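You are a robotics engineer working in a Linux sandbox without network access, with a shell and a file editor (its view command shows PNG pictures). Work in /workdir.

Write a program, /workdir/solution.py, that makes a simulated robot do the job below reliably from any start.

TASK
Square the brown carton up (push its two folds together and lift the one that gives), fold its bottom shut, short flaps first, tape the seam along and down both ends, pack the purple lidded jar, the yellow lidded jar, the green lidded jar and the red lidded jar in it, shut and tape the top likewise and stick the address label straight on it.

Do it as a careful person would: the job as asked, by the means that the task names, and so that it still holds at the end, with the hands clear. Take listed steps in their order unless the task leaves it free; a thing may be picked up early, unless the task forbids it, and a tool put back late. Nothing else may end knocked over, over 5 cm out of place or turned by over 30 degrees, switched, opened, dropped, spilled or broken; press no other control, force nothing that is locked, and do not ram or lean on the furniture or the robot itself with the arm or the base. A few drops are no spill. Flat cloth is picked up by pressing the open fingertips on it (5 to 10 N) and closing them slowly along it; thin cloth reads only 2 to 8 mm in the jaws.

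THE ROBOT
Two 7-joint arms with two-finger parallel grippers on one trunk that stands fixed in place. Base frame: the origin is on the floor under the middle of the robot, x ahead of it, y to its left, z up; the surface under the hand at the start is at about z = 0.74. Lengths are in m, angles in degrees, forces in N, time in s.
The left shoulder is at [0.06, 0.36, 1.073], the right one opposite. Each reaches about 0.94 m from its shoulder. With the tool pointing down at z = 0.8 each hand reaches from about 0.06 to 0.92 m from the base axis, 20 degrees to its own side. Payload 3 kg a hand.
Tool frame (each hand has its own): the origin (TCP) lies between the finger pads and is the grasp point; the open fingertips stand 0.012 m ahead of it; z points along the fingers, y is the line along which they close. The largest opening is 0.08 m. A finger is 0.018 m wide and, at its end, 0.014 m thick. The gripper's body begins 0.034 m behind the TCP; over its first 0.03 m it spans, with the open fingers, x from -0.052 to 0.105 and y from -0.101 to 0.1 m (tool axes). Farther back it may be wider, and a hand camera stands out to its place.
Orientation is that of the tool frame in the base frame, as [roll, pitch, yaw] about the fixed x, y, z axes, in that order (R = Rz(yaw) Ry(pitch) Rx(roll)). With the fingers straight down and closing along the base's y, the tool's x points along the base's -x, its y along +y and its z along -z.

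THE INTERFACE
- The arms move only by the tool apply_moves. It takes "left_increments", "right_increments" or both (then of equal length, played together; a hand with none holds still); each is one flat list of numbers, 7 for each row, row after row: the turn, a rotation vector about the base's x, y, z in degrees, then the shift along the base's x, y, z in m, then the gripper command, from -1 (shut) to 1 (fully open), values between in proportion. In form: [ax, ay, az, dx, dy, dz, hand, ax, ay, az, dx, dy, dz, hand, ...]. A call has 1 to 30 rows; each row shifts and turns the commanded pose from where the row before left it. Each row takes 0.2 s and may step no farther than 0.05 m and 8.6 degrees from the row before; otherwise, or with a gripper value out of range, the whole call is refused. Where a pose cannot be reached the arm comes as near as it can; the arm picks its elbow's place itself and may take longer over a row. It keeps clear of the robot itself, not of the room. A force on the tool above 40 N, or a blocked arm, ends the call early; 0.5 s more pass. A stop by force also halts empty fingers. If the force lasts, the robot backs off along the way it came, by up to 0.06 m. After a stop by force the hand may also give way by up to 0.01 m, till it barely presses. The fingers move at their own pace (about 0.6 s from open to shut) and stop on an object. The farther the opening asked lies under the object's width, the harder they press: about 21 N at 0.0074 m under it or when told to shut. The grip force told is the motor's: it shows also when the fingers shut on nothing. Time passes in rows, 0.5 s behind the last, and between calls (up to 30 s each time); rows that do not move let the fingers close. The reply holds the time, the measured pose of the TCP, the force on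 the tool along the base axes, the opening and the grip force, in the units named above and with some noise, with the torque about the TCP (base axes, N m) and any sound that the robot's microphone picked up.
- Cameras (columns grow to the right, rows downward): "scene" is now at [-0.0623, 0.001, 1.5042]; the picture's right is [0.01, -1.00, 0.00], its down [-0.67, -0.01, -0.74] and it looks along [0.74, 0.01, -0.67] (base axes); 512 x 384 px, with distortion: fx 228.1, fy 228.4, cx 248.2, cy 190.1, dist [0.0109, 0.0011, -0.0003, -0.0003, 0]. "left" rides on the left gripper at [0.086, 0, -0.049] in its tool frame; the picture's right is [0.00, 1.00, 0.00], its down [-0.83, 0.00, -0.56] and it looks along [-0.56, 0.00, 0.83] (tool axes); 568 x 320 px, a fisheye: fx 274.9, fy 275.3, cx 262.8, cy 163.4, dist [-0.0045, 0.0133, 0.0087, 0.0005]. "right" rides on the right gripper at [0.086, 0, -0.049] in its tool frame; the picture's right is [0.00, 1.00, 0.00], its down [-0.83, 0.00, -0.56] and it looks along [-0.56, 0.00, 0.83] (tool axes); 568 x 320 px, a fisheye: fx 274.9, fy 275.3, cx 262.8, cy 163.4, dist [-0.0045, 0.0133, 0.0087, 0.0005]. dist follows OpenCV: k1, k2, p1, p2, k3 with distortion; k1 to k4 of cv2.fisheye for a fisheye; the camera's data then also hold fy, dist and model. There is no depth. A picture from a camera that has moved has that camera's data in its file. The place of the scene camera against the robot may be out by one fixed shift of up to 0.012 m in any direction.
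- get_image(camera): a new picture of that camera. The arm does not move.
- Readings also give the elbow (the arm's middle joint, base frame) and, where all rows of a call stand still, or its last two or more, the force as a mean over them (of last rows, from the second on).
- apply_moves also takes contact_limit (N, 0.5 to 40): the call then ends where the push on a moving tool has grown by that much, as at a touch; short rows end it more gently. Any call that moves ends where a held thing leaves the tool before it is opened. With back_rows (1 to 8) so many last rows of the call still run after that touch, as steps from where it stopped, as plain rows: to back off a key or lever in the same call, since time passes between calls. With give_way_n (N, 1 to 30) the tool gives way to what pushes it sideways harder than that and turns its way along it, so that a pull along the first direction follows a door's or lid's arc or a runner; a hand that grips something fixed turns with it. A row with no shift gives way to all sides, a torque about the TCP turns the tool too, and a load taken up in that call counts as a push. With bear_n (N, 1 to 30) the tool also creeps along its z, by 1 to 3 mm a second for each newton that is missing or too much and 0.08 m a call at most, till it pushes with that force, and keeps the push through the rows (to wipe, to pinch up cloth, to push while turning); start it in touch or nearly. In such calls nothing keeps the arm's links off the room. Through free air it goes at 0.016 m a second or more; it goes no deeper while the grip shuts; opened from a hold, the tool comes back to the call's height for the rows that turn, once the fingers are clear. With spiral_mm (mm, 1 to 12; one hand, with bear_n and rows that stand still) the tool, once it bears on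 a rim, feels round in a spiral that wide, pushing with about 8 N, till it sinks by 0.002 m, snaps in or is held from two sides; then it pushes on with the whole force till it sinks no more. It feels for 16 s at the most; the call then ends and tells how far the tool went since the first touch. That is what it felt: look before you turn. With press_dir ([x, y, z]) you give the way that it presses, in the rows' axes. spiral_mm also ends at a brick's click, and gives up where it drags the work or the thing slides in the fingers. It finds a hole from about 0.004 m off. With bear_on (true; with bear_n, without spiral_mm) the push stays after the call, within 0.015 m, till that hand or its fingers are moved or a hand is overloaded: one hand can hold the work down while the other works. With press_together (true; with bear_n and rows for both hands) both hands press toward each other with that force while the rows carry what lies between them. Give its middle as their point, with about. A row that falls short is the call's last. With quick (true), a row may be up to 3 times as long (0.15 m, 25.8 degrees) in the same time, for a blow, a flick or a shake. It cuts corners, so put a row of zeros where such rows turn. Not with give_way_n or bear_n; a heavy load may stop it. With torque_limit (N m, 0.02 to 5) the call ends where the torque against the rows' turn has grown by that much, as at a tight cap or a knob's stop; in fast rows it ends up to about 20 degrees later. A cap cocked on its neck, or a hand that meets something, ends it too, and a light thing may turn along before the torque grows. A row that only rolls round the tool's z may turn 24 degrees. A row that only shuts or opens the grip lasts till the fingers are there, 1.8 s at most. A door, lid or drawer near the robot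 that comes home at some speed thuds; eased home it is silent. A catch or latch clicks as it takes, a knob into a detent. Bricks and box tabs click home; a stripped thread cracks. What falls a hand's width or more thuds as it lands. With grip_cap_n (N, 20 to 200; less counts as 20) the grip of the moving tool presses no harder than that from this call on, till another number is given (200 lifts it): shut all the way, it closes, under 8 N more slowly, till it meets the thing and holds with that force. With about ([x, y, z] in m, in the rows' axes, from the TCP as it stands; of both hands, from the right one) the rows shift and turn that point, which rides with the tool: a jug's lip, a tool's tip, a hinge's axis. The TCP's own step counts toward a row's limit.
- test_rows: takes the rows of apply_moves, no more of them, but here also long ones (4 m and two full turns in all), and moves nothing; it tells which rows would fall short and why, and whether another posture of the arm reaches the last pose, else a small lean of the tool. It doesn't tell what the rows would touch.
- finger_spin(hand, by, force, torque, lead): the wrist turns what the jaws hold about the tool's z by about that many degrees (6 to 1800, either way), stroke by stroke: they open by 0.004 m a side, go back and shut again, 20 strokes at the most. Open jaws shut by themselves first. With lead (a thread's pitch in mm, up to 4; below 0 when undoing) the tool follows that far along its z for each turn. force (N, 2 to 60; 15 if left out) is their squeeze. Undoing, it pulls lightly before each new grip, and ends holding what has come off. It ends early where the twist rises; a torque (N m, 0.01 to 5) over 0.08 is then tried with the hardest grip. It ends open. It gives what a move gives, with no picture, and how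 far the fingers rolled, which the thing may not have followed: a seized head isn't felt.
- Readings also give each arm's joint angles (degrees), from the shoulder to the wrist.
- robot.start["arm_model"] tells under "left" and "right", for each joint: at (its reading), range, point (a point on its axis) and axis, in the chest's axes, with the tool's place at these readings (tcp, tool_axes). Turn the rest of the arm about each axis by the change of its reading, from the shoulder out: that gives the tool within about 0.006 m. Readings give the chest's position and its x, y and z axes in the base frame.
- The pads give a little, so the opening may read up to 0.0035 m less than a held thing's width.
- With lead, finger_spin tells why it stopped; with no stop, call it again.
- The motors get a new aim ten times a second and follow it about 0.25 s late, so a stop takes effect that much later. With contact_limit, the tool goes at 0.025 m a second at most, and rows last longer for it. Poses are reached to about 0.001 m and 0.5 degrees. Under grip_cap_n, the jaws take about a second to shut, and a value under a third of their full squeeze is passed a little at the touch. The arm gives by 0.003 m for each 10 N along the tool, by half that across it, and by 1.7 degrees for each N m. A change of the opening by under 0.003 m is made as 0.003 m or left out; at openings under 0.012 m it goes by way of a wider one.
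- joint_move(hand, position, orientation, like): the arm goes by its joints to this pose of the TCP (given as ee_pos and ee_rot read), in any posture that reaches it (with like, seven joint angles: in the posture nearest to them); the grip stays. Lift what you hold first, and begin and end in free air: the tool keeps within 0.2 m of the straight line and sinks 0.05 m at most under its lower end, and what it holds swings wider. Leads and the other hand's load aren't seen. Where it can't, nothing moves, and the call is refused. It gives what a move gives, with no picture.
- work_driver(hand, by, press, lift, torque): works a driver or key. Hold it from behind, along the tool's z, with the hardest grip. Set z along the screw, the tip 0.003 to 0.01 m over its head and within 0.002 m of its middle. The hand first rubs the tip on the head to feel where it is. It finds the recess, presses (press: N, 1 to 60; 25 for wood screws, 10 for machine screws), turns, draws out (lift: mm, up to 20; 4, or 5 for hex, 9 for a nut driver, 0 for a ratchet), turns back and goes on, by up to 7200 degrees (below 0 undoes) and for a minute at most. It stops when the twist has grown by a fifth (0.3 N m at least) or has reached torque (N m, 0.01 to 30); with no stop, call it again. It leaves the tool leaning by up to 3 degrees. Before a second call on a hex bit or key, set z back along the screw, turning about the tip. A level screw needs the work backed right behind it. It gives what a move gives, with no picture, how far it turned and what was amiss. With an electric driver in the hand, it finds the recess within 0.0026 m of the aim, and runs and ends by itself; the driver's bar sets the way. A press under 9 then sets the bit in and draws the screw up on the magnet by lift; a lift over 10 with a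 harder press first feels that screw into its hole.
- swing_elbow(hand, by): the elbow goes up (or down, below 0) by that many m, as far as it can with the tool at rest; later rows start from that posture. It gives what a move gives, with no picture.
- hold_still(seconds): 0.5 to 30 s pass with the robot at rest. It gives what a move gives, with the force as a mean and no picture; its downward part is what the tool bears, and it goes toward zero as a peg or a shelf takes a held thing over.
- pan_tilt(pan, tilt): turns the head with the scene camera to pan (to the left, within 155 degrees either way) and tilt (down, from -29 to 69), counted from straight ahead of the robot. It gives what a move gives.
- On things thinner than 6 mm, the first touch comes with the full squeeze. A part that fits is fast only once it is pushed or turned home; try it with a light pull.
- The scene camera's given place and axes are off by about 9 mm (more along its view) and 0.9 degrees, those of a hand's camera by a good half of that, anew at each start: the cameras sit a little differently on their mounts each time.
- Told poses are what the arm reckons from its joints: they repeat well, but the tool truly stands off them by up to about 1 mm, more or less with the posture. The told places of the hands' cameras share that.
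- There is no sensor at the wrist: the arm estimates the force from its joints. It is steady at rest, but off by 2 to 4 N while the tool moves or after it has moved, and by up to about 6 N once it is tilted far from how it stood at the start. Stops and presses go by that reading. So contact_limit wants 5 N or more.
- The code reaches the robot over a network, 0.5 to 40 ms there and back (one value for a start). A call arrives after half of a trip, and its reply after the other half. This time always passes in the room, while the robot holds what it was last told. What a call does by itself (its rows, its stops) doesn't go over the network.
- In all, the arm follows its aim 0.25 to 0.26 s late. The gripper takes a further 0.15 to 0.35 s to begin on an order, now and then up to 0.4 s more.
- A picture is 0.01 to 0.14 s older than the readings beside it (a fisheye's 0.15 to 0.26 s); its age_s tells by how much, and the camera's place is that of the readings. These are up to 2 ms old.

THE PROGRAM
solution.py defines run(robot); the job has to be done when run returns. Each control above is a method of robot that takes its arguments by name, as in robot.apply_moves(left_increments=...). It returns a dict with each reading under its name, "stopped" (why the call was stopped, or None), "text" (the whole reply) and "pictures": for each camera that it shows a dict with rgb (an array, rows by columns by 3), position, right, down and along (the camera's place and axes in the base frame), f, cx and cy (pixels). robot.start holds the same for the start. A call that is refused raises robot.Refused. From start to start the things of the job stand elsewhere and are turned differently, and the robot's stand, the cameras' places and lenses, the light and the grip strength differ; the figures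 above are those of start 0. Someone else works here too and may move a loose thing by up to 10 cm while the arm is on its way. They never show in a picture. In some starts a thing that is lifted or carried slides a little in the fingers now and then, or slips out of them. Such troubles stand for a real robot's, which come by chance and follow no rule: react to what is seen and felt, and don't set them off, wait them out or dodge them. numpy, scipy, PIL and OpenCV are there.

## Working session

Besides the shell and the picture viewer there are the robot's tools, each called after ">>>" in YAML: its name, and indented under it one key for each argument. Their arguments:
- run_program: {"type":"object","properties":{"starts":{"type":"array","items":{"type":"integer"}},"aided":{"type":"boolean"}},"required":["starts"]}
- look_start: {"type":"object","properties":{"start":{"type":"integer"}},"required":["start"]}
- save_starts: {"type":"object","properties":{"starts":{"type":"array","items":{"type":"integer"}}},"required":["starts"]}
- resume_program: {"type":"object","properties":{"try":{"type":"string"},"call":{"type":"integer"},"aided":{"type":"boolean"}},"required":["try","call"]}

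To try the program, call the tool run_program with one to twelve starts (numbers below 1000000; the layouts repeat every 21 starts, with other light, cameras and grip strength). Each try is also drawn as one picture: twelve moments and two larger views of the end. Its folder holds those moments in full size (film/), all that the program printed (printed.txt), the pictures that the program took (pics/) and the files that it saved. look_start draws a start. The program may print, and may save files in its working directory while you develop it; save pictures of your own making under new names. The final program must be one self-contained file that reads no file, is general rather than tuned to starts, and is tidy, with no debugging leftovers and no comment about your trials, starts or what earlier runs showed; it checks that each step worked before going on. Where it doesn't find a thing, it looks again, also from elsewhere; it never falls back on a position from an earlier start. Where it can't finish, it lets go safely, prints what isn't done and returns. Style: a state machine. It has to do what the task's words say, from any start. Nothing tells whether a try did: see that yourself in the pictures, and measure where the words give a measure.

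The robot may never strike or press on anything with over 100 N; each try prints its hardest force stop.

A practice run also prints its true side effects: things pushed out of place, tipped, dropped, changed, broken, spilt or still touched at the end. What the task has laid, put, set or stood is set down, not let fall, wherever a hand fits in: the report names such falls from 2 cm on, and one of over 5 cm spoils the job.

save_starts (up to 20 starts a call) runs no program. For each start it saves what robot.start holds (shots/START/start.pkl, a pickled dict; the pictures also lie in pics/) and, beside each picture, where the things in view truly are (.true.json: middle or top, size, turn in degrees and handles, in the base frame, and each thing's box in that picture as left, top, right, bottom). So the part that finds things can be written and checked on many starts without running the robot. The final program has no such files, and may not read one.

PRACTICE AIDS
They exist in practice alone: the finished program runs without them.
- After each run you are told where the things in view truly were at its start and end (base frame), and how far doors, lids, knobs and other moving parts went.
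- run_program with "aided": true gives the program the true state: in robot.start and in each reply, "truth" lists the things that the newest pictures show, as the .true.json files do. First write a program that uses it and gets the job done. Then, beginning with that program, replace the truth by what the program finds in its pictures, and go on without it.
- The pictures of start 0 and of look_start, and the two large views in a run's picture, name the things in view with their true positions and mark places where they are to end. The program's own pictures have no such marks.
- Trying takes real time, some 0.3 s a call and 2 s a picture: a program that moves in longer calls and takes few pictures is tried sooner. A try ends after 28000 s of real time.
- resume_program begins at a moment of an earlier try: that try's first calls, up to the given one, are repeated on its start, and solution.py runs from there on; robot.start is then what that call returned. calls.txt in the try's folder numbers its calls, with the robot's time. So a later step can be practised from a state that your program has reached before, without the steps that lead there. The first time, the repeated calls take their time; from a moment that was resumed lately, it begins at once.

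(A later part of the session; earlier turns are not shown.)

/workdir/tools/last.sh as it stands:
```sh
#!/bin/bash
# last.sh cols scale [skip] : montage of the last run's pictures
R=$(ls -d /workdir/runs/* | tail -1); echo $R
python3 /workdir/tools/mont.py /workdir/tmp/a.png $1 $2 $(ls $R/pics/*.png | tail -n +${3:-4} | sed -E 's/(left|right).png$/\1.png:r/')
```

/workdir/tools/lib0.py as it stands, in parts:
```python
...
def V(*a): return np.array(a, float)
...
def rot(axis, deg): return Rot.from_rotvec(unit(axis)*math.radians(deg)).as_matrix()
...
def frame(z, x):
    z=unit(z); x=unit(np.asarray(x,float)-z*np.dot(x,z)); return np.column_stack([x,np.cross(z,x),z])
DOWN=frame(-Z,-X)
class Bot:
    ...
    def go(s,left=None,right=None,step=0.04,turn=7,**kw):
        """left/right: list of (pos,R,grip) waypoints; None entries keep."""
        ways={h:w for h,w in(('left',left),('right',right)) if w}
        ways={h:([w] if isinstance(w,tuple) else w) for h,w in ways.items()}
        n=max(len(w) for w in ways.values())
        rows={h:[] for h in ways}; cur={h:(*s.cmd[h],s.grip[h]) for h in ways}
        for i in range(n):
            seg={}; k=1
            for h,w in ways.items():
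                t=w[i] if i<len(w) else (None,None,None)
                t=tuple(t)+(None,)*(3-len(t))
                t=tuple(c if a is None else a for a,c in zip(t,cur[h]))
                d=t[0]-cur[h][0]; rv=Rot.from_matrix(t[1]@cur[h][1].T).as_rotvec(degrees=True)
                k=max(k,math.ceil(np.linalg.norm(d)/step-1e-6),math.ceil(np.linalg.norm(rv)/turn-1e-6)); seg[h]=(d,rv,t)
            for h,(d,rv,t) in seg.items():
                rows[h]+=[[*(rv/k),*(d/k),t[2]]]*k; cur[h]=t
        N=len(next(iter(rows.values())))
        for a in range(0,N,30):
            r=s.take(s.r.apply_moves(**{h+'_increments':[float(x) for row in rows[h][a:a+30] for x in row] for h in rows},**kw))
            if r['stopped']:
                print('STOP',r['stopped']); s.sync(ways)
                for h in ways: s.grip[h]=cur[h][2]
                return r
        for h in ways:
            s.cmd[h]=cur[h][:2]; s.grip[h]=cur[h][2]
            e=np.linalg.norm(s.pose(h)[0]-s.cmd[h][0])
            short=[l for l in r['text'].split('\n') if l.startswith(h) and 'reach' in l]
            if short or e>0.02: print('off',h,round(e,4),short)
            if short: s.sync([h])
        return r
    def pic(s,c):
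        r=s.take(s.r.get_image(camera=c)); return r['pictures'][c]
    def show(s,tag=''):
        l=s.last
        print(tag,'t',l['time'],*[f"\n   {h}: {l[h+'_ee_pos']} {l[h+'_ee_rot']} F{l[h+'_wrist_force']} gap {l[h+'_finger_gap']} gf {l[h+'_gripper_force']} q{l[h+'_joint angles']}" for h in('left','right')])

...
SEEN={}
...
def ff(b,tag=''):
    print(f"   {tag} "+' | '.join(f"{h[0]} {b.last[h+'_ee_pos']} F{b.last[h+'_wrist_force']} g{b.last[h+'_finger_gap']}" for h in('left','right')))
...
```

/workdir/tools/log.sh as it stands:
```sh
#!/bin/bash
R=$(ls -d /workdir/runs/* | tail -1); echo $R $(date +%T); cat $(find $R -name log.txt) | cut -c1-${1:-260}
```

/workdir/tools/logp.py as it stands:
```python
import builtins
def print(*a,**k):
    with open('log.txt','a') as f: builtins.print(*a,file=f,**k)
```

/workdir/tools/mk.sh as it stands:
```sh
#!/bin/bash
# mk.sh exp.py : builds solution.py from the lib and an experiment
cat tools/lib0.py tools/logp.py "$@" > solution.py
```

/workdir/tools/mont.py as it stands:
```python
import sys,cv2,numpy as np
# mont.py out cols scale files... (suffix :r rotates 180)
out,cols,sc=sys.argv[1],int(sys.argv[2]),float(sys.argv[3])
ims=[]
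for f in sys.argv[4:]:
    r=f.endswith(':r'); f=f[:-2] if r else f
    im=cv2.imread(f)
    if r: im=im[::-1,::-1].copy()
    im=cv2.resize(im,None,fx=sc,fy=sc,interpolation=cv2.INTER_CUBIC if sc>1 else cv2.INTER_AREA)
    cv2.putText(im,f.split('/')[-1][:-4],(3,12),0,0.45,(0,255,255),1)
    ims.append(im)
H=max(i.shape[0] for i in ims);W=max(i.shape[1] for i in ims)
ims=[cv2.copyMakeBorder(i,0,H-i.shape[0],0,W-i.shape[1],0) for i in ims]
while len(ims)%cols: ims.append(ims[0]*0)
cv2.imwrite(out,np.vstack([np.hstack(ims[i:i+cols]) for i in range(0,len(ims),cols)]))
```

View /workdir/tmp/a.png

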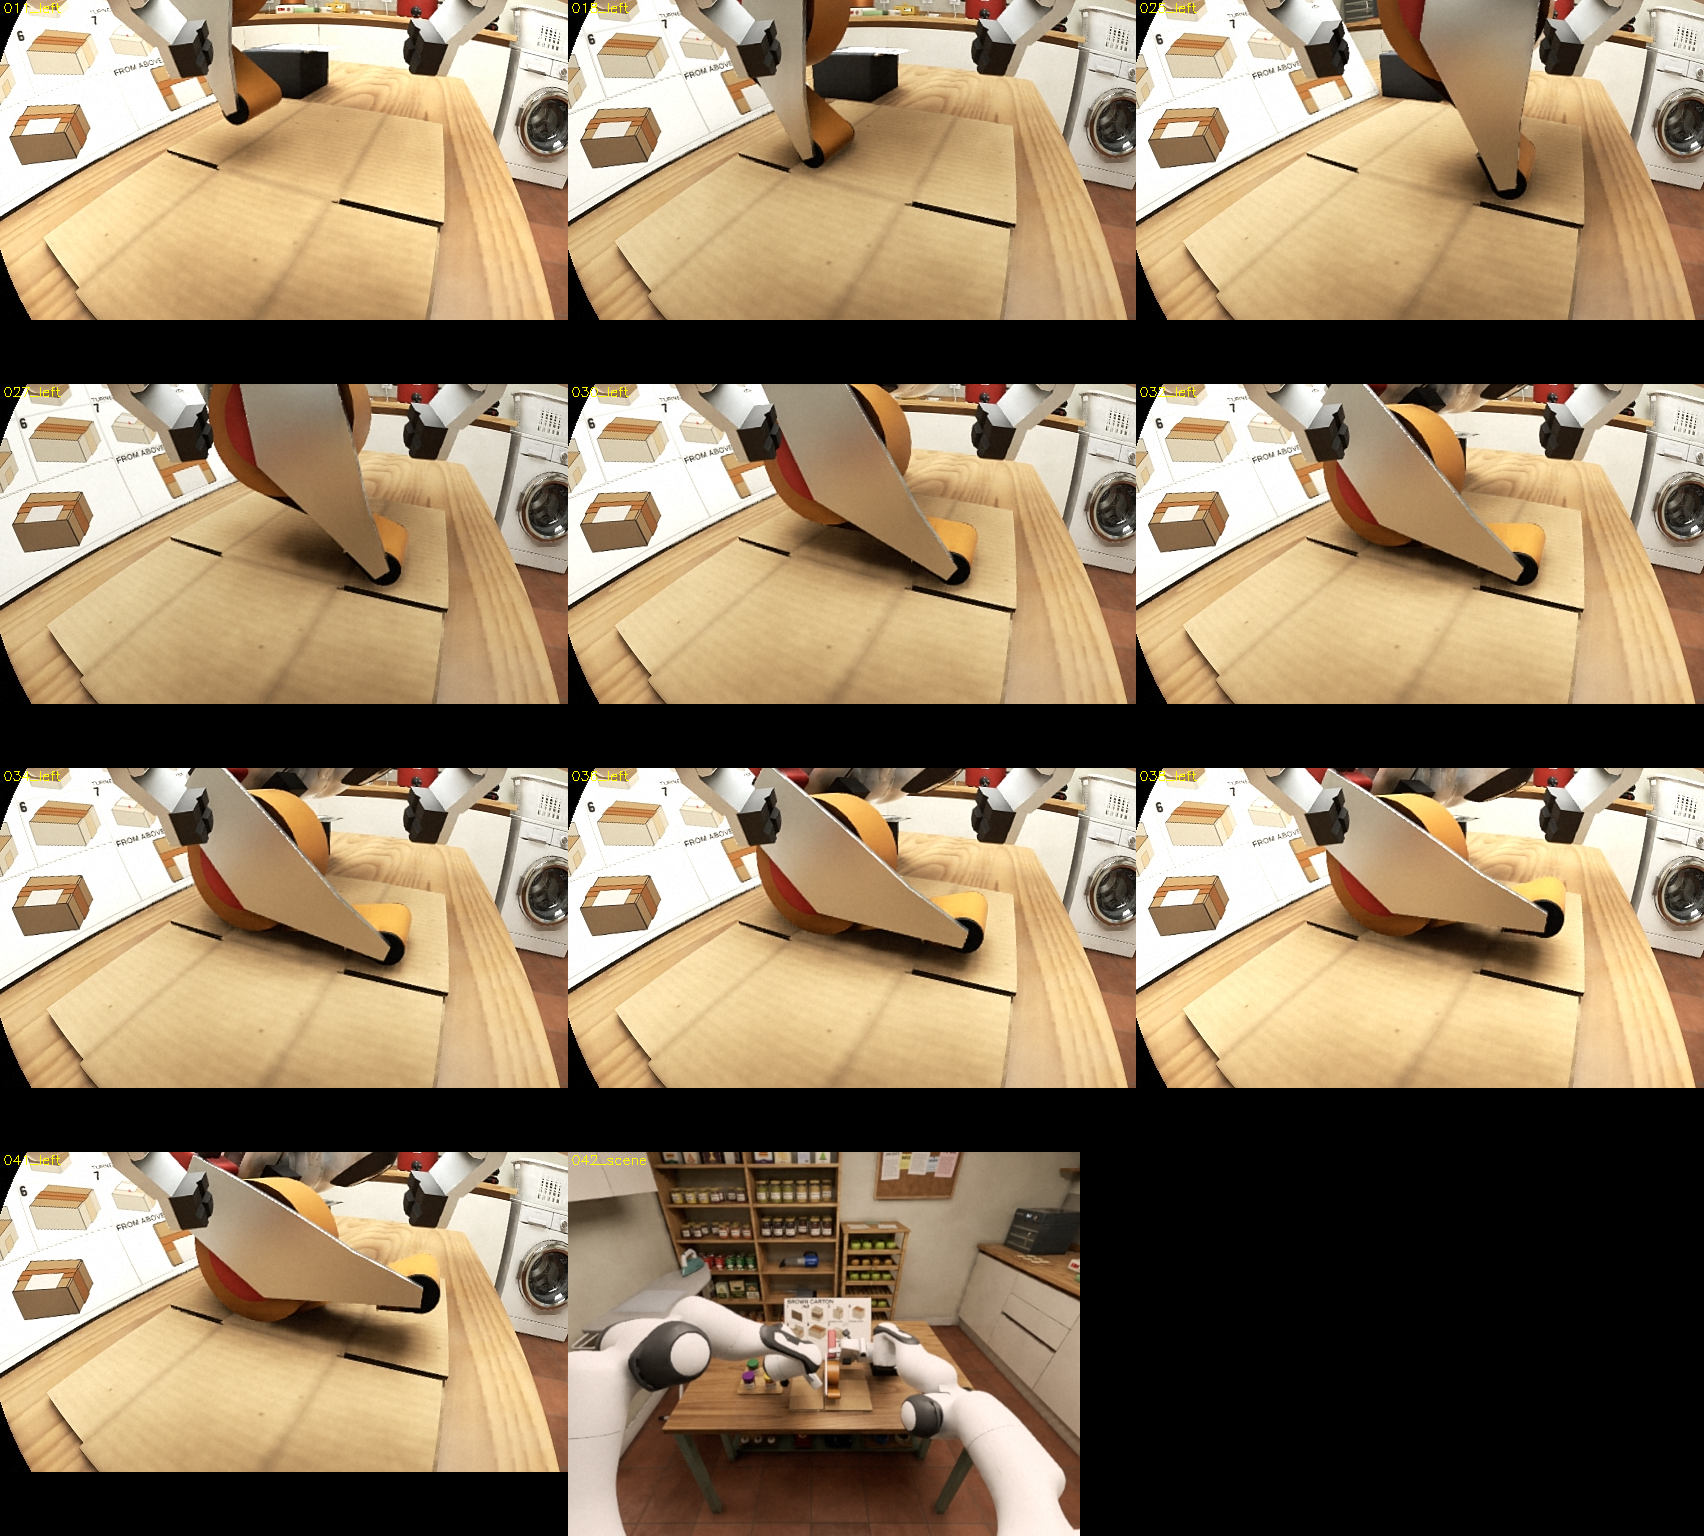

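```bash
cd /workdir
cat exp/e3.py; cat runs/008_start19/log.txt | cut -c1-220; cat runs/009_start19/log.txt | cut -c1-220
```

```text
def run(robot):
    b=Bot(robot)
    b.go(right=(V(0.75,-0.05,0.85),DOWN),left=(V(0.5,0.35,1.0),DOWN))
    b.go(right=[(V(0.75,-0.05,0.77),DOWN),(V(0.75,-0.05,0.76),DOWN)],step=0.02)
    b.go(right=(V(0.62,-0.06,0.76),DOWN),step=0.02)
    b.go(right=(V(0.62,-0.06,0.85),DOWN))
    for var in 'AB':
        if var=='A': RL=tilt(-Y,0,Y); RR=tilt(Y,0,-Y); g=0.25; w=0.009
        else: RL=RR=DOWN; g=-1; w=0.014
        b.go(right=(V(0.62,-0.27,0.85),RR,g),left=(V(0.62,0.15,0.85),RL,g))
        D=tr(b,'left',tag=var)
        c=V(*D['brown carton']['centre']); yl=c[1]+0.095+w; yr=c[1]-0.235-w; x=c[0]
        b.go(right=(V(x,yr-0.008,0.7525),RR),left=(V(x,yl+0.006,0.7515),RL),step=0.02); ff(b,'down')
        d=0
        def push(d,h): b.go(right=(V(x,yr+d,0.7525+h),RR),left=(V(x,yl-d,0.7515),RL),step=0.003); ff(b,(d,h))
        for i in range(8):
            d=0.0025*i; push(d,0)
            if b.force('right')[1]<-24: break
        tr(b,'right')
        for h in (0.005,0.012,0.02,0.035):
            push(d+h*h/0.28/2,h); D=tr(b,'right')
        if D['brown carton left wall']['now']>5: break
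        push(d,0.002); push(-0.008,0.002)
        b.go(right=(V(x,yr-0.01,0.85),RR),left=(V(x,yl+0.01,0.85),RL))
    tr(b,'scene','left')
off right 0.0045 []
[A] t=10.0 c=[0.621, 0.011, 0.742] yaw=-90.0 tilt=0 bbf=0.0 btf=0.0 BW=178.0 fbf=0.0 ftf=0.0 lbf=0.0 ltf=0.0 lw=2.0
   down l [0.6205, 0.1205, 0.7523] F[0.3, 0.4, 1.4] g0.0499 | r [0.6207, -0.2412, 0.7519] F[-1.4, -0.2, -0.2] g0.0499
   (0.0, 0) l [0.6206, 0.1147, 0.7524] F[1.5, 1.7, 0.1] g0.0499 | r [0.6217, -0.2334, 0.752] F[-1.4, -1.1, -0.9] g0.0499
   (0.0025, 0) l [0.6211, 0.1148, 0.7524] F[0.9, 7.3, 1.2] g0.0499 | r [0.6218, -0.233, 0.752] F[-1.3, -6.3, -0.8] g0.0499
off left 0.005 []
off right 0.0051 []
   (0.005, 0) l [0.6218, 0.1149, 0.7522] F[1.9, 10.9, 1.6] g0.0499 | r [0.6217, -0.233, 0.752] F[-1.3, -10.9, -1.0] g0.0501
off left 0.0074 []
off right 0.0075 []
   (0.0075, 0) l [0.6221, 0.1148, 0.7522] F[1.8, 16.7, 2.9] g0.0499 | r [0.6221, -0.2329, 0.752] F[-1.8, -15.3, -0.1] g0.0501
off left 0.0098 []
off right 0.0099 []
   (0.01, 0) l [0.6228, 0.1146, 0.7523] F[0.7, 21.2, 3.4] g0.0499 | r [0.6218, -0.2329, 0.752] F[-0.9, -20.9, 0.8] g0.0499
off left 0.0123 []
off right 0.0125 []
   (0.0125, 0) l [0.6229, 0.1146, 0.7524] F[0.6, 27.1, 4.4] g0.0499 | r [0.6223, -0.2329, 0.752] F[-2.4, -25.2, 0.6] g0.0499
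[] t=16.6 c=[0.621, 0.011, 0.742] yaw=-90.0 tilt=0 btf=0.0 BW=178.0 ftf=0.0 lbf=0.0 ltf=0.0 lw=2.0 rbf=-0.0 rtf=-0.0 rw=2.0
off left 0.0121 []
off right 0.0126 []
   (0.012544642857142858, 0.005) l [0.6229, 0.1144, 0.7524] F[0.6, 27.0, 3.9] g0.0499 | r [0.6217, -0.2329, 0.7558] F[-1.4, -26.5, -1.4] g0.0499
[] t=17.5 c=[0.621, 0.011, 0.743] yaw=-90.0 tilt=1 btf=0.0 BW=178.0 ftf=0.0 lbf=0.0 ltf=0.0 lw=2.0 rbf=-0.0 rtf=-0.0 rw=2.0
off left 0.0125 []
off right 0.0122 []
   (0.012757142857142858, 0.012) l [0.623, 0.1145, 0.7524] F[0.7, 26.9, 3.8] g0.0499 | r [0.6217, -0.2324, 0.7638] F[-0.5, -25.3, -0.8] g0.0499
[] t=18.6 c=[0.621, 0.011, 0.745] yaw=-90.0 tilt=2 btf=0.0 BW=178.0 ftf=0.0 lbf=0.0 ltf=0.0 lw=2.0 rbf=-0.0 rtf=-0.0 rw=2.0
off left 0.013 []
off right 0.0124 []
   (0.013214285714285715, 0.02) l [0.6229, 0.1146, 0.7524] F[0.7, 27.2, 4.1] g0.0499 | r [0.6219, -0.2321, 0.7712] F[-0.7, -26.3, 0.8] g0.0499
[] t=19.8 c=[0.621, 0.011, 0.747] yaw=-90.0 tilt=3 btf=0.0 BW=178.0 ftf=0.0 lbf=0.0 ltf=0.0 lw=2.0 rbf=-0.0 rtf=-0.0 rw=2.0
off left 0.0144 []
off right 0.0127 []
   (0.014687500000000001, 0.035) l [0.6237, 0.1144, 0.7522] F[-0.5, 30.6, 4.2] g0.0499 | r [0.6227, -0.2309, 0.7869] F[-1.4, -25.9, 0.3] g0.0501
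[] t=21.5 c=[0.622, 0.011, 0.752] yaw=-90.0 tilt=6 btf=0.0 BW=178.0 ftf=0.0 lbf=0.0 ltf=0.0 lw=2.0 rbf=-0.0 rtf=-0.0 rw=2.0
off left 0.0121 []
off right 0.0128 []
   (0.0125, 0.002) l [0.6232, 0.1144, 0.7521] F[0.6, 25.4, 4.5] g0.0499 | r [0.6223, -0.2331, 0.7525] F[-1.0, -23.9, -0.2] g0.0499
   (-0.008, 0.002) l [0.621, 0.1229, 0.7524] F[-0.8, 0.2, -0.3] g0.0499 | r [0.6214, -0.2408, 0.7537] F[-0.3, 0.6, -2.0] g0.0499
[B] t=30.7 c=[0.62, 0.011, 0.742] yaw=-90.0 tilt=0 bbf=0.0 btf=0.0 BW=178.0 lbf=0.0 ltf=0.0 lw=2.0 rbf=-0.0 rtf=-0.0 rw=2.0
STOP stopped in row 6 (left hand): the force on the tool passed its limit at 40 N (the readings are from after the stop); the commanded pose is now the measured one
   down l [0.6195, 0.1258, 0.7524] F[-1.6, 0.9, 4.7] g0.0 | r [0.6191, -0.247, 0.7519] F[-2.0, 1.0, -0.5] g0.0
   (0.0, 0) l [0.6197, 0.1207, 0.7524] F[-0.1, 1.4, 1.4] g0.0 | r [0.6203, -0.2378, 0.7522] F[-0.7, -0.1, -0.2] g0.0
   (0.0025, 0) l [0.6197, 0.1202, 0.7524] F[-1.1, 6.4, 2.9] g0.0 | r [0.6201, -0.2368, 0.7522] F[-0.3, -3.6, -0.3] g0.0
off left 0.0048 []
   (0.005, 0) l [0.6198, 0.1197, 0.7524] F[-2.2, 10.6, 3.7] g0.0 | r [0.6202, -0.2367, 0.7522] F[-0.3, -8.1, -0.2] g0.0
off left 0.0069 []
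off right 0.006 []
   (0.0075, 0) l [0.6199, 0.1193, 0.7524] F[-3.6, 14.9, 4.9] g0.0 | r [0.6205, -0.2365, 0.7522] F[-0.6, -11.5, 0.3] g0.0
off left 0.0092 []
off right 0.0083 []
   (0.01, 0) l [0.6201, 0.1191, 0.7525] F[-4.8, 19.3, 5.8] g0.0 | r [0.6207, -0.2363, 0.7525] F[-0.1, -16.5, 0.6] g0.0
off left 0.0115 []
off right 0.0107 []
   (0.0125, 0) l [0.6203, 0.119, 0.7525] F[-6.0, 23.2, 6.7] g0.0 | r [0.621, -0.2362, 0.7523] F[0.1, -20.9, 1.1] g0.0
off left 0.0139 []
off right 0.013 []
   (0.015, 0) l [0.6204, 0.1189, 0.7525] F[-5.2, 28.5, 7.0] g0.0 | r [0.6209, -0.236, 0.7523] F[-0.5, -24.8, 1.4] g0.0
[] t=38.4 c=[0.621, 0.012, 0.742] yaw=-90.0 tilt=0 bbf=0.0 btf=0.0 BW=178.0 fbf=0.0 ftf=0.0 lbf=0.0 ltf=0.0 lw=2.0 rbf=-0.0
off left 0.0139 []
off right 0.013 []
   (0.015044642857142857, 0.005) l [0.6204, 0.1188, 0.7525] F[-4.9, 28.4, 7.2] g0.0 | r [0.6207, -0.2359, 0.757] F[0.0, -23.4, 0.1] g0.0
[] t=39.3 c=[0.621, 0.012, 0.742] yaw=-90.0 tilt=0 bbf=0.0 BW=176.2 fbf=0.0 ftf=0.0 lbf=0.0 ltf=0.0 lw=3.8 rbf=-0.0 rw=3.8
off left 0.0142 []
off right 0.012 []
   (0.015257142857142856, 0.012) l [0.6206, 0.1189, 0.7524] F[-4.9, 28.3, 6.9] g0.0 | r [0.6211, -0.2347, 0.7647] F[0.8, -24.0, 0.3] g0.0
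[] t=40.4 c=[0.621, 0.012, 0.742] yaw=-90.0 tilt=0 bbf=0.0 btf=0.0 BW=172.9 fbf=0.0 lbf=0.0 ltf=0.0 lw=7.1 rbf=-0.0 rw=7.1
off left 0.0146 []
off right 0.0115 []
   (0.015714285714285715, 0.02) l [0.6206, 0.1188, 0.7524] F[-5.3, 30.3, 7.4] g0.0 | r [0.6209, -0.2338, 0.7724] F[-1.3, -23.4, 1.6] g0.0
[] t=41.6 c=[0.621, 0.011, 0.742] yaw=-90.0 tilt=0 bbf=0.0 BW=169.7 fbf=0.0 lbf=0.0 ltf=0.0 lw=10.3 rbf=-0.0 rtf=-0.0 rw=10.3
off left 0.0154 []
off right 0.0107 []
   (0.0171875, 0.035) l [0.621, 0.1182, 0.7523] F[-5.3, 30.0, 7.4] g0.0 | r [0.6214, -0.2314, 0.7881] F[-1.6, -21.7, 3.3] g0.0
[] t=43.3 c=[0.622, 0.01, 0.742] yaw=-90.0 tilt=0 bbf=0.0 BW=163.1 fbf=0.0 lbf=0.0 ltf=0.0 lw=16.9 rbf=-0.0 rtf=-0.0 rw=16.9
[] t=43.3 c=[0.622, 0.01, 0.742] yaw=-90.0 tilt=0 bbf=0.0 btf=0.0 BW=163.1 fbf=0.0 lbf=0.0 ltf=0.0 lw=16.9 rbf=-0.0 rtf=-0.0 rw=16.9
    l [0.6209, 0.1183, 0.7524] F[-5.4, 30.0, 7.3] g0.0 | r [0.6214, -0.2312, 0.7883] F[-1.6, -21.7, 3.2] g0.0
    l [0.6213, 0.1175, 0.7526] F[-2.3, 21.0, 5.7] g0.0 | r [0.621, -0.2326, 0.7881] F[-0.9, -16.4, 2.4] g0.0
[] t=44.1 c=[0.622, 0.009, 0.742] yaw=-90.0 tilt=0 bbf=0.0 BW=163.1 fbf=0.0 lbf=0.0 ltf=0.0 lw=16.9 rbf=-0.0 rtf=-0.0 rw=16.9
    l [0.621, 0.1167, 0.7523] F[-1.3, 12.1, 3.7] g0.0 | r [0.6204, -0.2339, 0.7879] F[-0.6, -11.1, 0.8] g0.0
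[] t=44.8 c=[0.621, 0.008, 0.742] yaw=-90.0 tilt=0 bbf=0.0 BW=163.2 fbf=0.0 lbf=0.0 ltf=0.0 lw=16.9 rbf=-0.0 rtf=-0.0 rw=16.9
    l [0.6209, 0.1174, 0.7522] F[1.1, 6.3, 2.6] g0.0 | r [0.6204, -0.2352, 0.7867] F[-0.8, -4.3, -0.2] g0.0
[] t=45.5 c=[0.621, 0.008, 0.744] yaw=-90.0 tilt=1 bbf=0.0 btf=0.0 BW=166.3 lbf=0.0 ltf=0.0 lw=13.7 rbf=-0.0 rtf=-0.0 rw=13.7
    l [0.6202, 0.1187, 0.7524] F[3.1, -0.6, 1.6] g0.0 | r [0.6203, -0.2366, 0.7878] F[-0.7, 0.8, -1.0] g0.0
[] t=46.2 c=[0.621, 0.009, 0.747] yaw=-90.0 tilt=3 bbf=0.0 BW=171.5 fbf=0.0 lbf=0.0 ltf=0.0 lw=8.5 rbf=-0.0 rtf=-0.0 rw=8.5
    l [0.6195, 0.129, 0.7546] F[0.8, -0.1, 0.2] g0.0 | r [0.6206, -0.2567, 0.7874] F[-0.4, 1.0, -0.9] g0.0
[] t=47.1 c=[0.621, 0.009, 0.742] yaw=-90.0 tilt=0 BW=178.0 fbf=-0.0 ftf=0.0 lbf=0.0 ltf=0.0 lw=2.0 rbf=-0.0 rtf=-0.0 rw=2.0
[] t=52.7 c=[0.621, 0.009, 0.742] yaw=-90.0 tilt=0 BW=178.0 fbf=-0.0 ftf=0.0 lbf=0.0 ltf=0.0 lw=2.0 rbf=-0.0 rtf=-0.0 rw=2.0
```

```bash
cd /workdir && sed -i 's/if short or e>0.02: print/if short or e>0.03: print/' tools/lib0.py && cat >> tools/lib0.py <<'EOF'
def tr(b,*cams,tag=''):
    """take pictures and print the carton's true state"""
    D={}
    for c in cams or ('scene',):
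        b.pic(c)
        for t in b.truth: D[t['name']]=t
    SEEN.update(D)
    c=D.get('brown carton',{}); i=D.get('brown carton inside',{})
    s=f"[{tag}] t={b.last['time']} c={c.get('centre')} yaw={c.get('yaw')} tilt={c.get('tilt')} in={i.get('top')} "
    s+=' '.join(''.join(w[0] if w!='back' else 'k' for w in n.split()[2:])+'='+str(round(t['now'])) for n,t in sorted(D.items()) if 'now' in t and 'carton' in n)
    for n,t in D.items():
        if 'tape' in n and 'gun' not in n: s+=f'\n     {t}'
    print(s); return D
EOF
cat > exp/e7.py <<'EOF'
def run(robot):
    b=Bot(robot)
    x,c=0.615,0.0
    b.go(right=(V(0.75,-0.04,0.85),DOWN),left=(V(0.55,0.3,0.95),DOWN,-1))
    b.go(right=(V(0.75,-0.04,0.775),DOWN)); b.go(right=(V(0.75,-0.04,0.76),DOWN),step=0.005)
    b.go(right=(V(x,-0.06,0.76),DOWN),step=0.02)
    b.go(right=[(V(x,-0.06,0.80),DOWN),(V(x,c-0.262,0.79),DOWN,-1)],left=[(None,),(V(x,c+0.12,0.79),DOWN)])
    D=tr(b,'left','right'); x,c,_=D['brown carton']['centre']
    b.go(right=(V(x,c-0.258,0.762),),left=(V(x,c+0.118,0.762),),step=0.02)
    b.go(right=(V(x,c-0.258,0.7525),),left=(V(x,c+0.118,0.7515),),step=0.004); ff(b,'down')
    def rpos(th,sq):
        a=math.radians(th); return V(x,c-0.109-0.14*math.cos(a)+sq,0.7525+0.14*(math.sin(a)-0.035)),DOWN
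    def lpose(t,sq):
        R=rot(X,-t)@DOWN
        return V(x,c+0.1237-sq,0.7398)-R@V(0,0.014,0.012),R
    for th,t,sq in ((2,0,0.0),(2,0,0.009),(5,0,0.009),(10,0,0.009),(15,0,0.009),(20,0,0.008),(25,7,0.006),(30,12,0.005),(36,16,0.005),(42,19,0.005),(48,21,0.005),(55,24,0.005)):
        b.go(left=lpose(t,sq),right=rpos(th,sq),step=0.005,turn=2); ff(b,th); tr(b,'right')
    b.go(right=[rpos(th,0.0) for th in (50,40,30,22)],step=0.01)
    b.go(left=(b.cmd['left'][0]+V(0,0.02,0.01),),right=(b.cmd['right'][0]+V(0,-0.03,0),)); ff(b)
    b.go(left=(V(0.55,0.14,0.9),DOWN))
    D=tr(b,'left','right'); x,c,_=D['brown carton']['centre']
    RP=frame(X,-Y); p=V(x-0.0505-0.07+0.015,c-0.03,0.742)
    b.go(left=[(V(0.45,0.05,0.88),frame(X-Z,-Y),-0.5),(p-0.06*X,RP)]); b.show(); tr(b,'left','scene')
    b.go(left=(p,RP),step=0.015); b.go(left=[(None,None,-1)]*3); b.show('pinch'); tr(b,'left','right')
    def rp2(th):
        a=math.radians(th); h=0.14*math.sin(a); z=h-0.02
        y=-0.14*math.cos(a) if th<90 else -z/math.tan(a)
        return V(x,c-0.095-0.014-0.003+y,0.742+max(0.0,z)+0.012),DOWN
    for th in (25,40,60,80,95,110,120):
        b.go(right=rp2(th),step=0.012); ff(b,th); tr(b,'right')
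    b.go(right=[rp2(100),rp2(80)],step=0.015); b.go(right=(b.cmd['right'][0]+V(0,-0.03,0.06),)); tr(b,'right','scene'); b.show()
EOF
tools/mk.sh exp/e7.py
```

```text
(no output)
```

>>> run_program:
  starts: [19]
  aided: true

```text
start 19: the program ran to its end; ended at 51 s after 63 calls; force stops 0; side effects: none; picture: runs/013_start19/film.png
truly, at the start (base frame, m): brown carton middle [0.75, 0.02, 0.742], turned -90.0 degrees; purple lidded jar middle [0.762, 0.29, 0.782], turned -98.0 degrees; brown carton inside top [0.705, 0.02, 0.813], turned -90.0 degrees; yellow lidded jar middle [0.762, 0.2, 0.782], turned -80.0 degrees; green lidded jar middle [0.848, 0.29, 0.782], turned -85.0 degrees; red lidded jar middle [0.848, 0.2, 0.782], turned -102.0 degrees; address label middle [0.859, -0.31, 0.815], turned -90.0 degrees; brown carton back bottom flap middle [0.664, -0.12, 0.751], turned to 0.0 degrees (shut 90.0, open 0.0); brown carton back wall middle [0.75, -0.12, 0.751], turned to 178.0 degrees (shut 90.0, open 0.0); brown carton front bottom flap middle [0.664, 0.02, 0.742], turned to 0.0 degrees (shut 90.0, open 0.0); brown carton left bottom flap middle [0.668, 0.045, 0.748], turned to 0.0 degrees (shut 90.0, open 0.0); parcel board middle [0.805, 0.245, 0.745], turned -90.0 degrees
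truly, at the end (base frame, m): brown carton middle [0.618, 0.009, 0.742], turned -90.0 degrees; purple lidded jar middle [0.762, 0.29, 0.782], turned -98.0 degrees; brown carton inside top [0.573, 0.009, 0.813], turned -90.0 degrees; yellow lidded jar middle [0.762, 0.2, 0.782], turned -80.0 degrees; green lidded jar middle [0.848, 0.29, 0.782], turned -85.0 degrees; red lidded jar middle [0.848, 0.2, 0.782], turned -102.0 degrees; address label middle [0.859, -0.31, 0.815], turned -90.0 degrees; brown carton front bottom flap middle [0.531, 0.009, 0.742], turned to 0.0 degrees (shut 90.0, open 0.0); brown carton left bottom flap middle [0.535, 0.039, 0.77], turned to 0.0 degrees (shut 90.0, open 0.0); brown carton back bottom flap middle [0.531, -0.122, 0.795], turned to 0.0 degrees (shut 90.0, open 0.0); brown carton back wall middle [0.617, -0.122, 0.795], turned to 159.4 degrees (shut 90.0, open 0.0); brown carton right bottom flap middle [0.535, -0.153, 0.767], turned to -0.0 degrees (shut 90.0, open 0.0); brown carton right wall middle [0.617, -0.153, 0.767], turned to 20.6 degrees (shut 90.0, open 0.0); brown carton back top flap middle [0.704, -0.123, 0.795], turned to 0.0 degrees (shut 90.0, open 0.0); brown carton left wall middle [0.618, 0.039, 0.77], turned to 20.6 degrees (shut 90.0, open 0.0); brown carton right top flap middle [0.7, -0.153, 0.767], turned to 0.0 degrees (shut 90.0, open 0.0)
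truly, parts that move: brown carton back bottom flap turns from 90 (shut) to 0 (open) degrees: 0 at the start, 0 to 0 on the way, 0 at the end; brown carton back wall turns from 90 (shut) to 0 (open) degrees: 178 at the start, 124 to 178 on the way, 159.4 at the end; brown carton front bottom flap turns from 90 (shut) to 0 (open) degrees: 0 at the start, 0 to 0 on the way, 0 at the end; brown carton left bottom flap turns from 90 (shut) to 0 (open) degrees: 0 at the start, 0 to 0 on the way, 0 at the end; brown carton left wall turns from 90 (shut) to 0 (open) degrees: 2 at the start, 2 to 56 on the way, 20.6 at the end; brown carton front top flap turns from 90 (shut) to 0 (open) degrees: 0 at the start, 0 to 0 on the way, 0 at the end; brown carton back top flap turns from 90 (shut) to 0 (open) degrees: 0 at the start, 0 to 0 on the way, 0 at the end; brown carton left top flap turns from 90 (shut) to 0 (open) degrees: 0 at the start, 0 to 0 on the way, 0 at the end
```

```bash
cd /workdir && tools/log.sh 300; tools/last.sh 4 0.7 16
```

```text
/workdir/runs/013_start19 21:11:03
[] t=9.1 c=[0.618, 0.0, 0.742] yaw=-90.0 tilt=0 in=[0.573, 0.0, 0.813] kbf=0 ktf=0 kw=178 fbf=0 ftf=0 lbf=0 ltf=0 lw=2 rbf=0 rtf=0 rw=2
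   down l [0.6173, 0.1179, 0.7523] F[0.2, 0.5, 3.3] g0.0 | r [0.6184, -0.258, 0.7529] F[-1.3, -0.1, 0.2] g0.0
   2 l [0.6176, 0.1106, 0.7521] F[0.4, 3.8, 3.8] g0.0 | r [0.6178, -0.249, 0.7533] F[-1.3, -0.1, -1.3] g0.0
[] t=12.9 c=[0.618, 0.0, 0.742] yaw=-90.0 tilt=0 in=[0.573, 0.0, 0.813] kbf=0 ktf=0 kw=178 lbf=0 ltf=0 lw=2 rbf=0 rtf=0 rw=2
   2 l [0.6179, 0.1085, 0.7524] F[-3.6, 20.4, 7.4] g0.0 | r [0.6178, -0.2473, 0.7534] F[-1.1, -12.9, -0.4] g0.0
[] t=13.8 c=[0.618, 0.001, 0.742] yaw=-90.0 tilt=0 in=[0.573, 0.001, 0.814] ktf=0 kw=178 fbf=0 ftf=0 lbf=0 ltf=0 lw=2 rbf=0 rw=2
   5 l [0.6181, 0.1083, 0.7524] F[-3.3, 20.2, 7.6] g0.0 | r [0.6182, -0.2472, 0.7604] F[-0.6, -13.3, -1.4] g0.0
[] t=14.8 c=[0.618, 0.001, 0.744] yaw=-90.0 tilt=1 in=[0.574, 0.002, 0.816] ktf=0 kw=178 fbf=0 ftf=0 lbf=0 ltf=0 lw=2 rbf=0 rw=2
   10 l [0.6182, 0.1082, 0.7524] F[-2.4, 19.9, 6.4] g0.0 | r [0.6186, -0.2462, 0.7722] F[-1.5, -14.9, -0.5] g0.0
[] t=15.9 c=[0.618, 0.001, 0.747] yaw=-90.0 tilt=3 in=[0.574, 0.005, 0.819] ktf=0 kw=178 fbf=0 lbf=0 ltf=0 lw=2 rbf=0 rtf=0 rw=2
   15 l [0.6183, 0.1082, 0.7524] F[-1.6, 20.0, 5.8] g0.0 | r [0.6184, -0.2435, 0.7847] F[-1.2, -14.6, -0.1] g0.0
[] t=17.0 c=[0.618, 0.002, 0.751] yaw=-90.0 tilt=5 in=[0.574, 0.009, 0.822] ktf=0 kw=178 fbf=0 lbf=0 ltf=0 lw=2 rbf=0 rtf=0 rw=2
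   20 l [0.6183, 0.1082, 0.7524] F[0.7, 16.7, 4.6] g0.0 | r [0.6186, -0.2416, 0.796] F[-1.6, -16.3, 1.1] g0.0
[] t=18.2 c=[0.618, 0.002, 0.754] yaw=-90.0 tilt=7 in=[0.574, 0.011, 0.825] kw=178 fbf=0 ftf=0 lbf=0 ltf=0 lw=2 rbf=0 rtf=0 rw=2
   25 l [0.6181, 0.1109, 0.7537] F[0.6, 11.8, 2.8] g0.0 | r [0.6188, -0.239, 0.8077] F[-0.7, -18.6, 2.6] g0.0
[] t=19.5 c=[0.618, 0.004, 0.76] yaw=-90.0 tilt=9 in=[0.574, 0.015, 0.83] ktf=0 kw=178 fbf=0 lbf=0 ltf=0 lw=2 rbf=0 rtf=0 rw=2
   30 l [0.6184, 0.1137, 0.7548] F[0.5, 12.2, 2.8] g0.0 | r [0.6187, -0.2353, 0.8188] F[-1.2, -18.8, 3.0] g0.0
[] t=20.6 c=[0.618, 0.006, 0.764] yaw=-90.0 tilt=11 in=[0.574, 0.019, 0.835] ktf=0 kw=178 fbf=0 lbf=0 ltf=0 lw=2 rbf=0 rtf=0 rw=2
   36 l [0.6186, 0.1161, 0.7552] F[-2.1, 15.7, 2.7] g0.0 | r [0.6196, -0.2299, 0.832] F[-1.0, -23.9, 4.3] g0.0
[] t=21.8 c=[0.619, 0.009, 0.769] yaw=-90.0 tilt=12 in=[0.574, 0.024, 0.839] kbf=0 ktf=0 kw=177 lbf=0 ltf=0 lw=3 rbf=0 rtf=0 rw=3
   42 l [0.6177, 0.1119, 0.7555] F[-0.5, 7.1, 1.4] g0.0 | r [0.6189, -0.2116, 0.8427] F[-2.1, -7.1, 2.3] g0.0
[] t=22.9 c=[0.618, 0.001, 0.746] yaw=-90.0 tilt=3 in=[0.573, -0.002, 0.818] kbf=0 ktf=0 kw=135 lbf=0 ltf=0 lw=45 rbf=0 rtf=0 rw=45
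   48 l [0.6178, 0.1127, 0.7563] F[-0.5, 5.1, 0.8] g0.0 | r [0.6182, -0.2016, 0.8522] F[-0.4, -8.0, -0.7] g0.0
[] t=24.1 c=[0.618, 0.002, 0.747] yaw=-90.0 tilt=3 in=[0.573, -0.002, 0.818] kbf=0 ktf=0 kw=129 lbf=0 ltf=0 lw=51 rbf=0 rtf=0 rw=51
   55 l [0.6183, 0.1144, 0.7567] F[-0.4, 9.6, 0.2] g0.0 | r [0.6185, -0.1902, 0.8627] F[-1.0, -10.0, -0.5] g0.0
[] t=25.4 c=[0.619, 0.001, 0.746] yaw=-90.0 tilt=2 in=[0.574, -0.002, 0.818] kbf=0 ktf=0 kw=124 lbf=0 ltf=0 lw=56 rbf=0 rtf=0 rw=56
    l [0.617, 0.1306, 0.7654] F[1.0, -1.0, -0.7] g0.0 | r [0.6181, -0.2697, 0.8001] F[-1.5, 1.0, 0.2] g0.0
[] t=30.1 c=[0.617, -0.001, 0.742] yaw=-90.0 tilt=0 in=[0.573, -0.001, 0.813] kbf=0 ktf=0 kw=159 fbf=0 lbf=0 lw=21 rbf=0 rtf=0 rw=21
off left 0.0364 ["left hand out of reach, approached as far as the arm can: row 21 (row 21: the arm would meet the robot's body; short by 0.014 m and 4.0 degrees)"]
 t 37.4 
   left: [0.4498, -0.0126, 0.7734] [-100.3, 0.0, -90.2] F[0.9, 0.8, 0.9] gap 0.0199 gf 0.1 q[124.1, 98.8, -49.1, 108.2, 125.8, -24.6, 81.0] 
   right: [0.6181, -0.2696, 0.8004] [179.9, 0.1, 179.9] F[0.0, 0.0, -1.3] gap 0.0 gf 23.0 q[5.4, 29.1, 3.6, 123.2, -3.6, 27.6, 11.8]
[] t=37.4 c=[0.617, -0.001, 0.742] yaw=-90.0 tilt=0 in=[0.573, -0.001, 0.813] kbf=0 ktf=0 kw=159 fbf=0 lbf=0 lw=21 rbf=0 rtf=0 rw=21
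off left 0.0705 ["left hand out of reach, approached as far as the arm can: row 1 (row 1: the arm would meet the robot's body; short by 0.013 m and 2.0 degrees)"]
pinch t 39.6 
   left: [0.4512, -0.0125, 0.7734] [-99.9, 0.0, -90.2] F[-0.7, 0.3, 0.8] gap 0.0 gf 23.6 q[124.0, 99.3, -49.2, 107.9, 125.7, -24.8, 81.2] 
   right: [0.618, -0.2695, 0.8003] [179.9, 0.1, 179.9] F[0.1, -0.1, -1.4] gap 0.0 gf 23.2 q[5.4, 29.1, 3.6, 123.2, -3.7, 27.6, 11.8]
[] t=39.6 c=[0.617, -0.001, 0.742] yaw=-90.0 tilt=0 in=[0.573, -0.001, 0.813] kbf=0 ktf=0 kw=159 fbf=0 lbf=0 lw=21 rbf=0 rtf=0 rw=21
   25 l [0.4512, -0.0125, 0.7734] F[-1.1, 0.2, 0.8] g0.0 | r [0.6167, -0.2406, 0.7936] F[-1.1, 0.0, -0.7] g0.0
[] t=40.8 c=[0.617, 0.0, 0.742] yaw=-90.0 tilt=0 in=[0.573, 0.0, 0.814] kbf=0 ktf=0 kw=160 fbf=0 lbf=0 lw=20 rbf=0 rtf=0 rw=20
   40 l [0.4512, -0.0126, 0.7733] F[-1.1, 0.2, 0.7] g0.0 | r [0.6168, -0.2206, 0.824] F[-0.5, 0.5, -1.1] g0.0
[] t=42.1 c=[0.618, 0.009, 0.742] yaw=-90.0 tilt=0 in=[0.573, 0.009, 0.813] kbf=0 ktf=0 kw=159 fbf=0 lbf=0 lw=21 rbf=0 rtf=0 rw=21
   60 l [0.4512, -0.0125, 0.7734] F[-1.1, 0.3, 0.8] g0.0 | r [0.6168, -0.1837, 0.8558] F[-2.0, 0.7, -0.8] g0.0
[] t=43.8 c=[0.618, 0.009, 0.742] yaw=-90.0 tilt=0 in=[0.573, 0.009, 0.813] kbf=0 ktf=0 kw=159 fbf=0 lbf=0 lw=21 rbf=0 rtf=0 rw=21
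   80 l [0.4512, -0.0125, 0.7733] F[-1.0, 0.3, 0.8] g0.0 | r [0.6174, -0.1379, 0.8723] F[-1.0, 0.4, -1.5] g0.0
[] t=45.4 c=[0.618, 0.009, 0.742] yaw=-90.0 tilt=0 in=[0.573, 0.009, 0.813] kbf=0 ktf=0 kw=159 fbf=0 lbf=0 lw=21 rbf=0 rtf=0 rw=21
   95 l [0.4512, -0.0126, 0.7734] F[-1.1, 0.3, 0.8] g0.0 | r [0.617, -0.1034, 0.8742] F[-0.7, 0.5, -1.6] g0.0
[] t=46.5 c=[0.618, 0.009, 0.742] yaw=-90.0 tilt=0 in=[0.573, 0.009, 0.813] kbf=0 ktf=0 kw=159 fbf=0 lbf=0 lw=21 rbf=0 rtf=0 rw=21
   110 l [0.4511, -0.0125, 0.7734] F[-1.1, 0.4, 0.8] g0.0 | r [0.6176, -0.0733, 0.8657] F[-0.4, 0.3, -1.5] g0.0
[] t=47.6 c=[0.618, 0.009, 0.742] yaw=-90.0 tilt=0 in=[0.573, 0.009, 0.813] kbf=0 ktf=0 kw=159 fbf=0 lbf=0 lw=21 rbf=0 rtf=0 rw=21
   120 l [0.4511, -0.0126, 0.7734] F[-1.2, 0.4, 0.8] g0.0 | r [0.6173, -0.055, 0.8561] F[-0.3, 0.8, -0.1] g0.0
[] t=48.6 c=[0.618, 0.009, 0.742] yaw=-90.0 tilt=0 in=[0.573, 0.009, 0.813] kbf=0 ktf=0 kw=159 fbf=0 lbf=0 ltf=0 lw=21 rbf=0 rw=21
[] t=51.4 c=[0.618, 0.009, 0.742] yaw=-90.0 tilt=0 in=[0.573, 0.009, 0.813] kbf=0 ktf=0 kw=159 fbf=0 lbf=0 lw=21 rbf=0 rtf=0 rw=21
 t 51.4 
   left: [0.4513, -0.0125, 0.7733] [-99.9, 0.0, -90.2] F[-0.9, 2.6, -0.5] gap 0.0 gf 23.5 q[124.0, 99.3, -49.2, 107.9, 125.7, -24.8, 81.3] 
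   right: [0.6166, -0.1685, 0.9314] [179.9, 0.1, 179.9] F[-0.5, 0.8, -2.2] gap 0.0 gf 24.0 q[13.2, 16.9, 6.0, 118.2, -2.3, 44.9, 20.6]
/workdir/runs/013_start19
```

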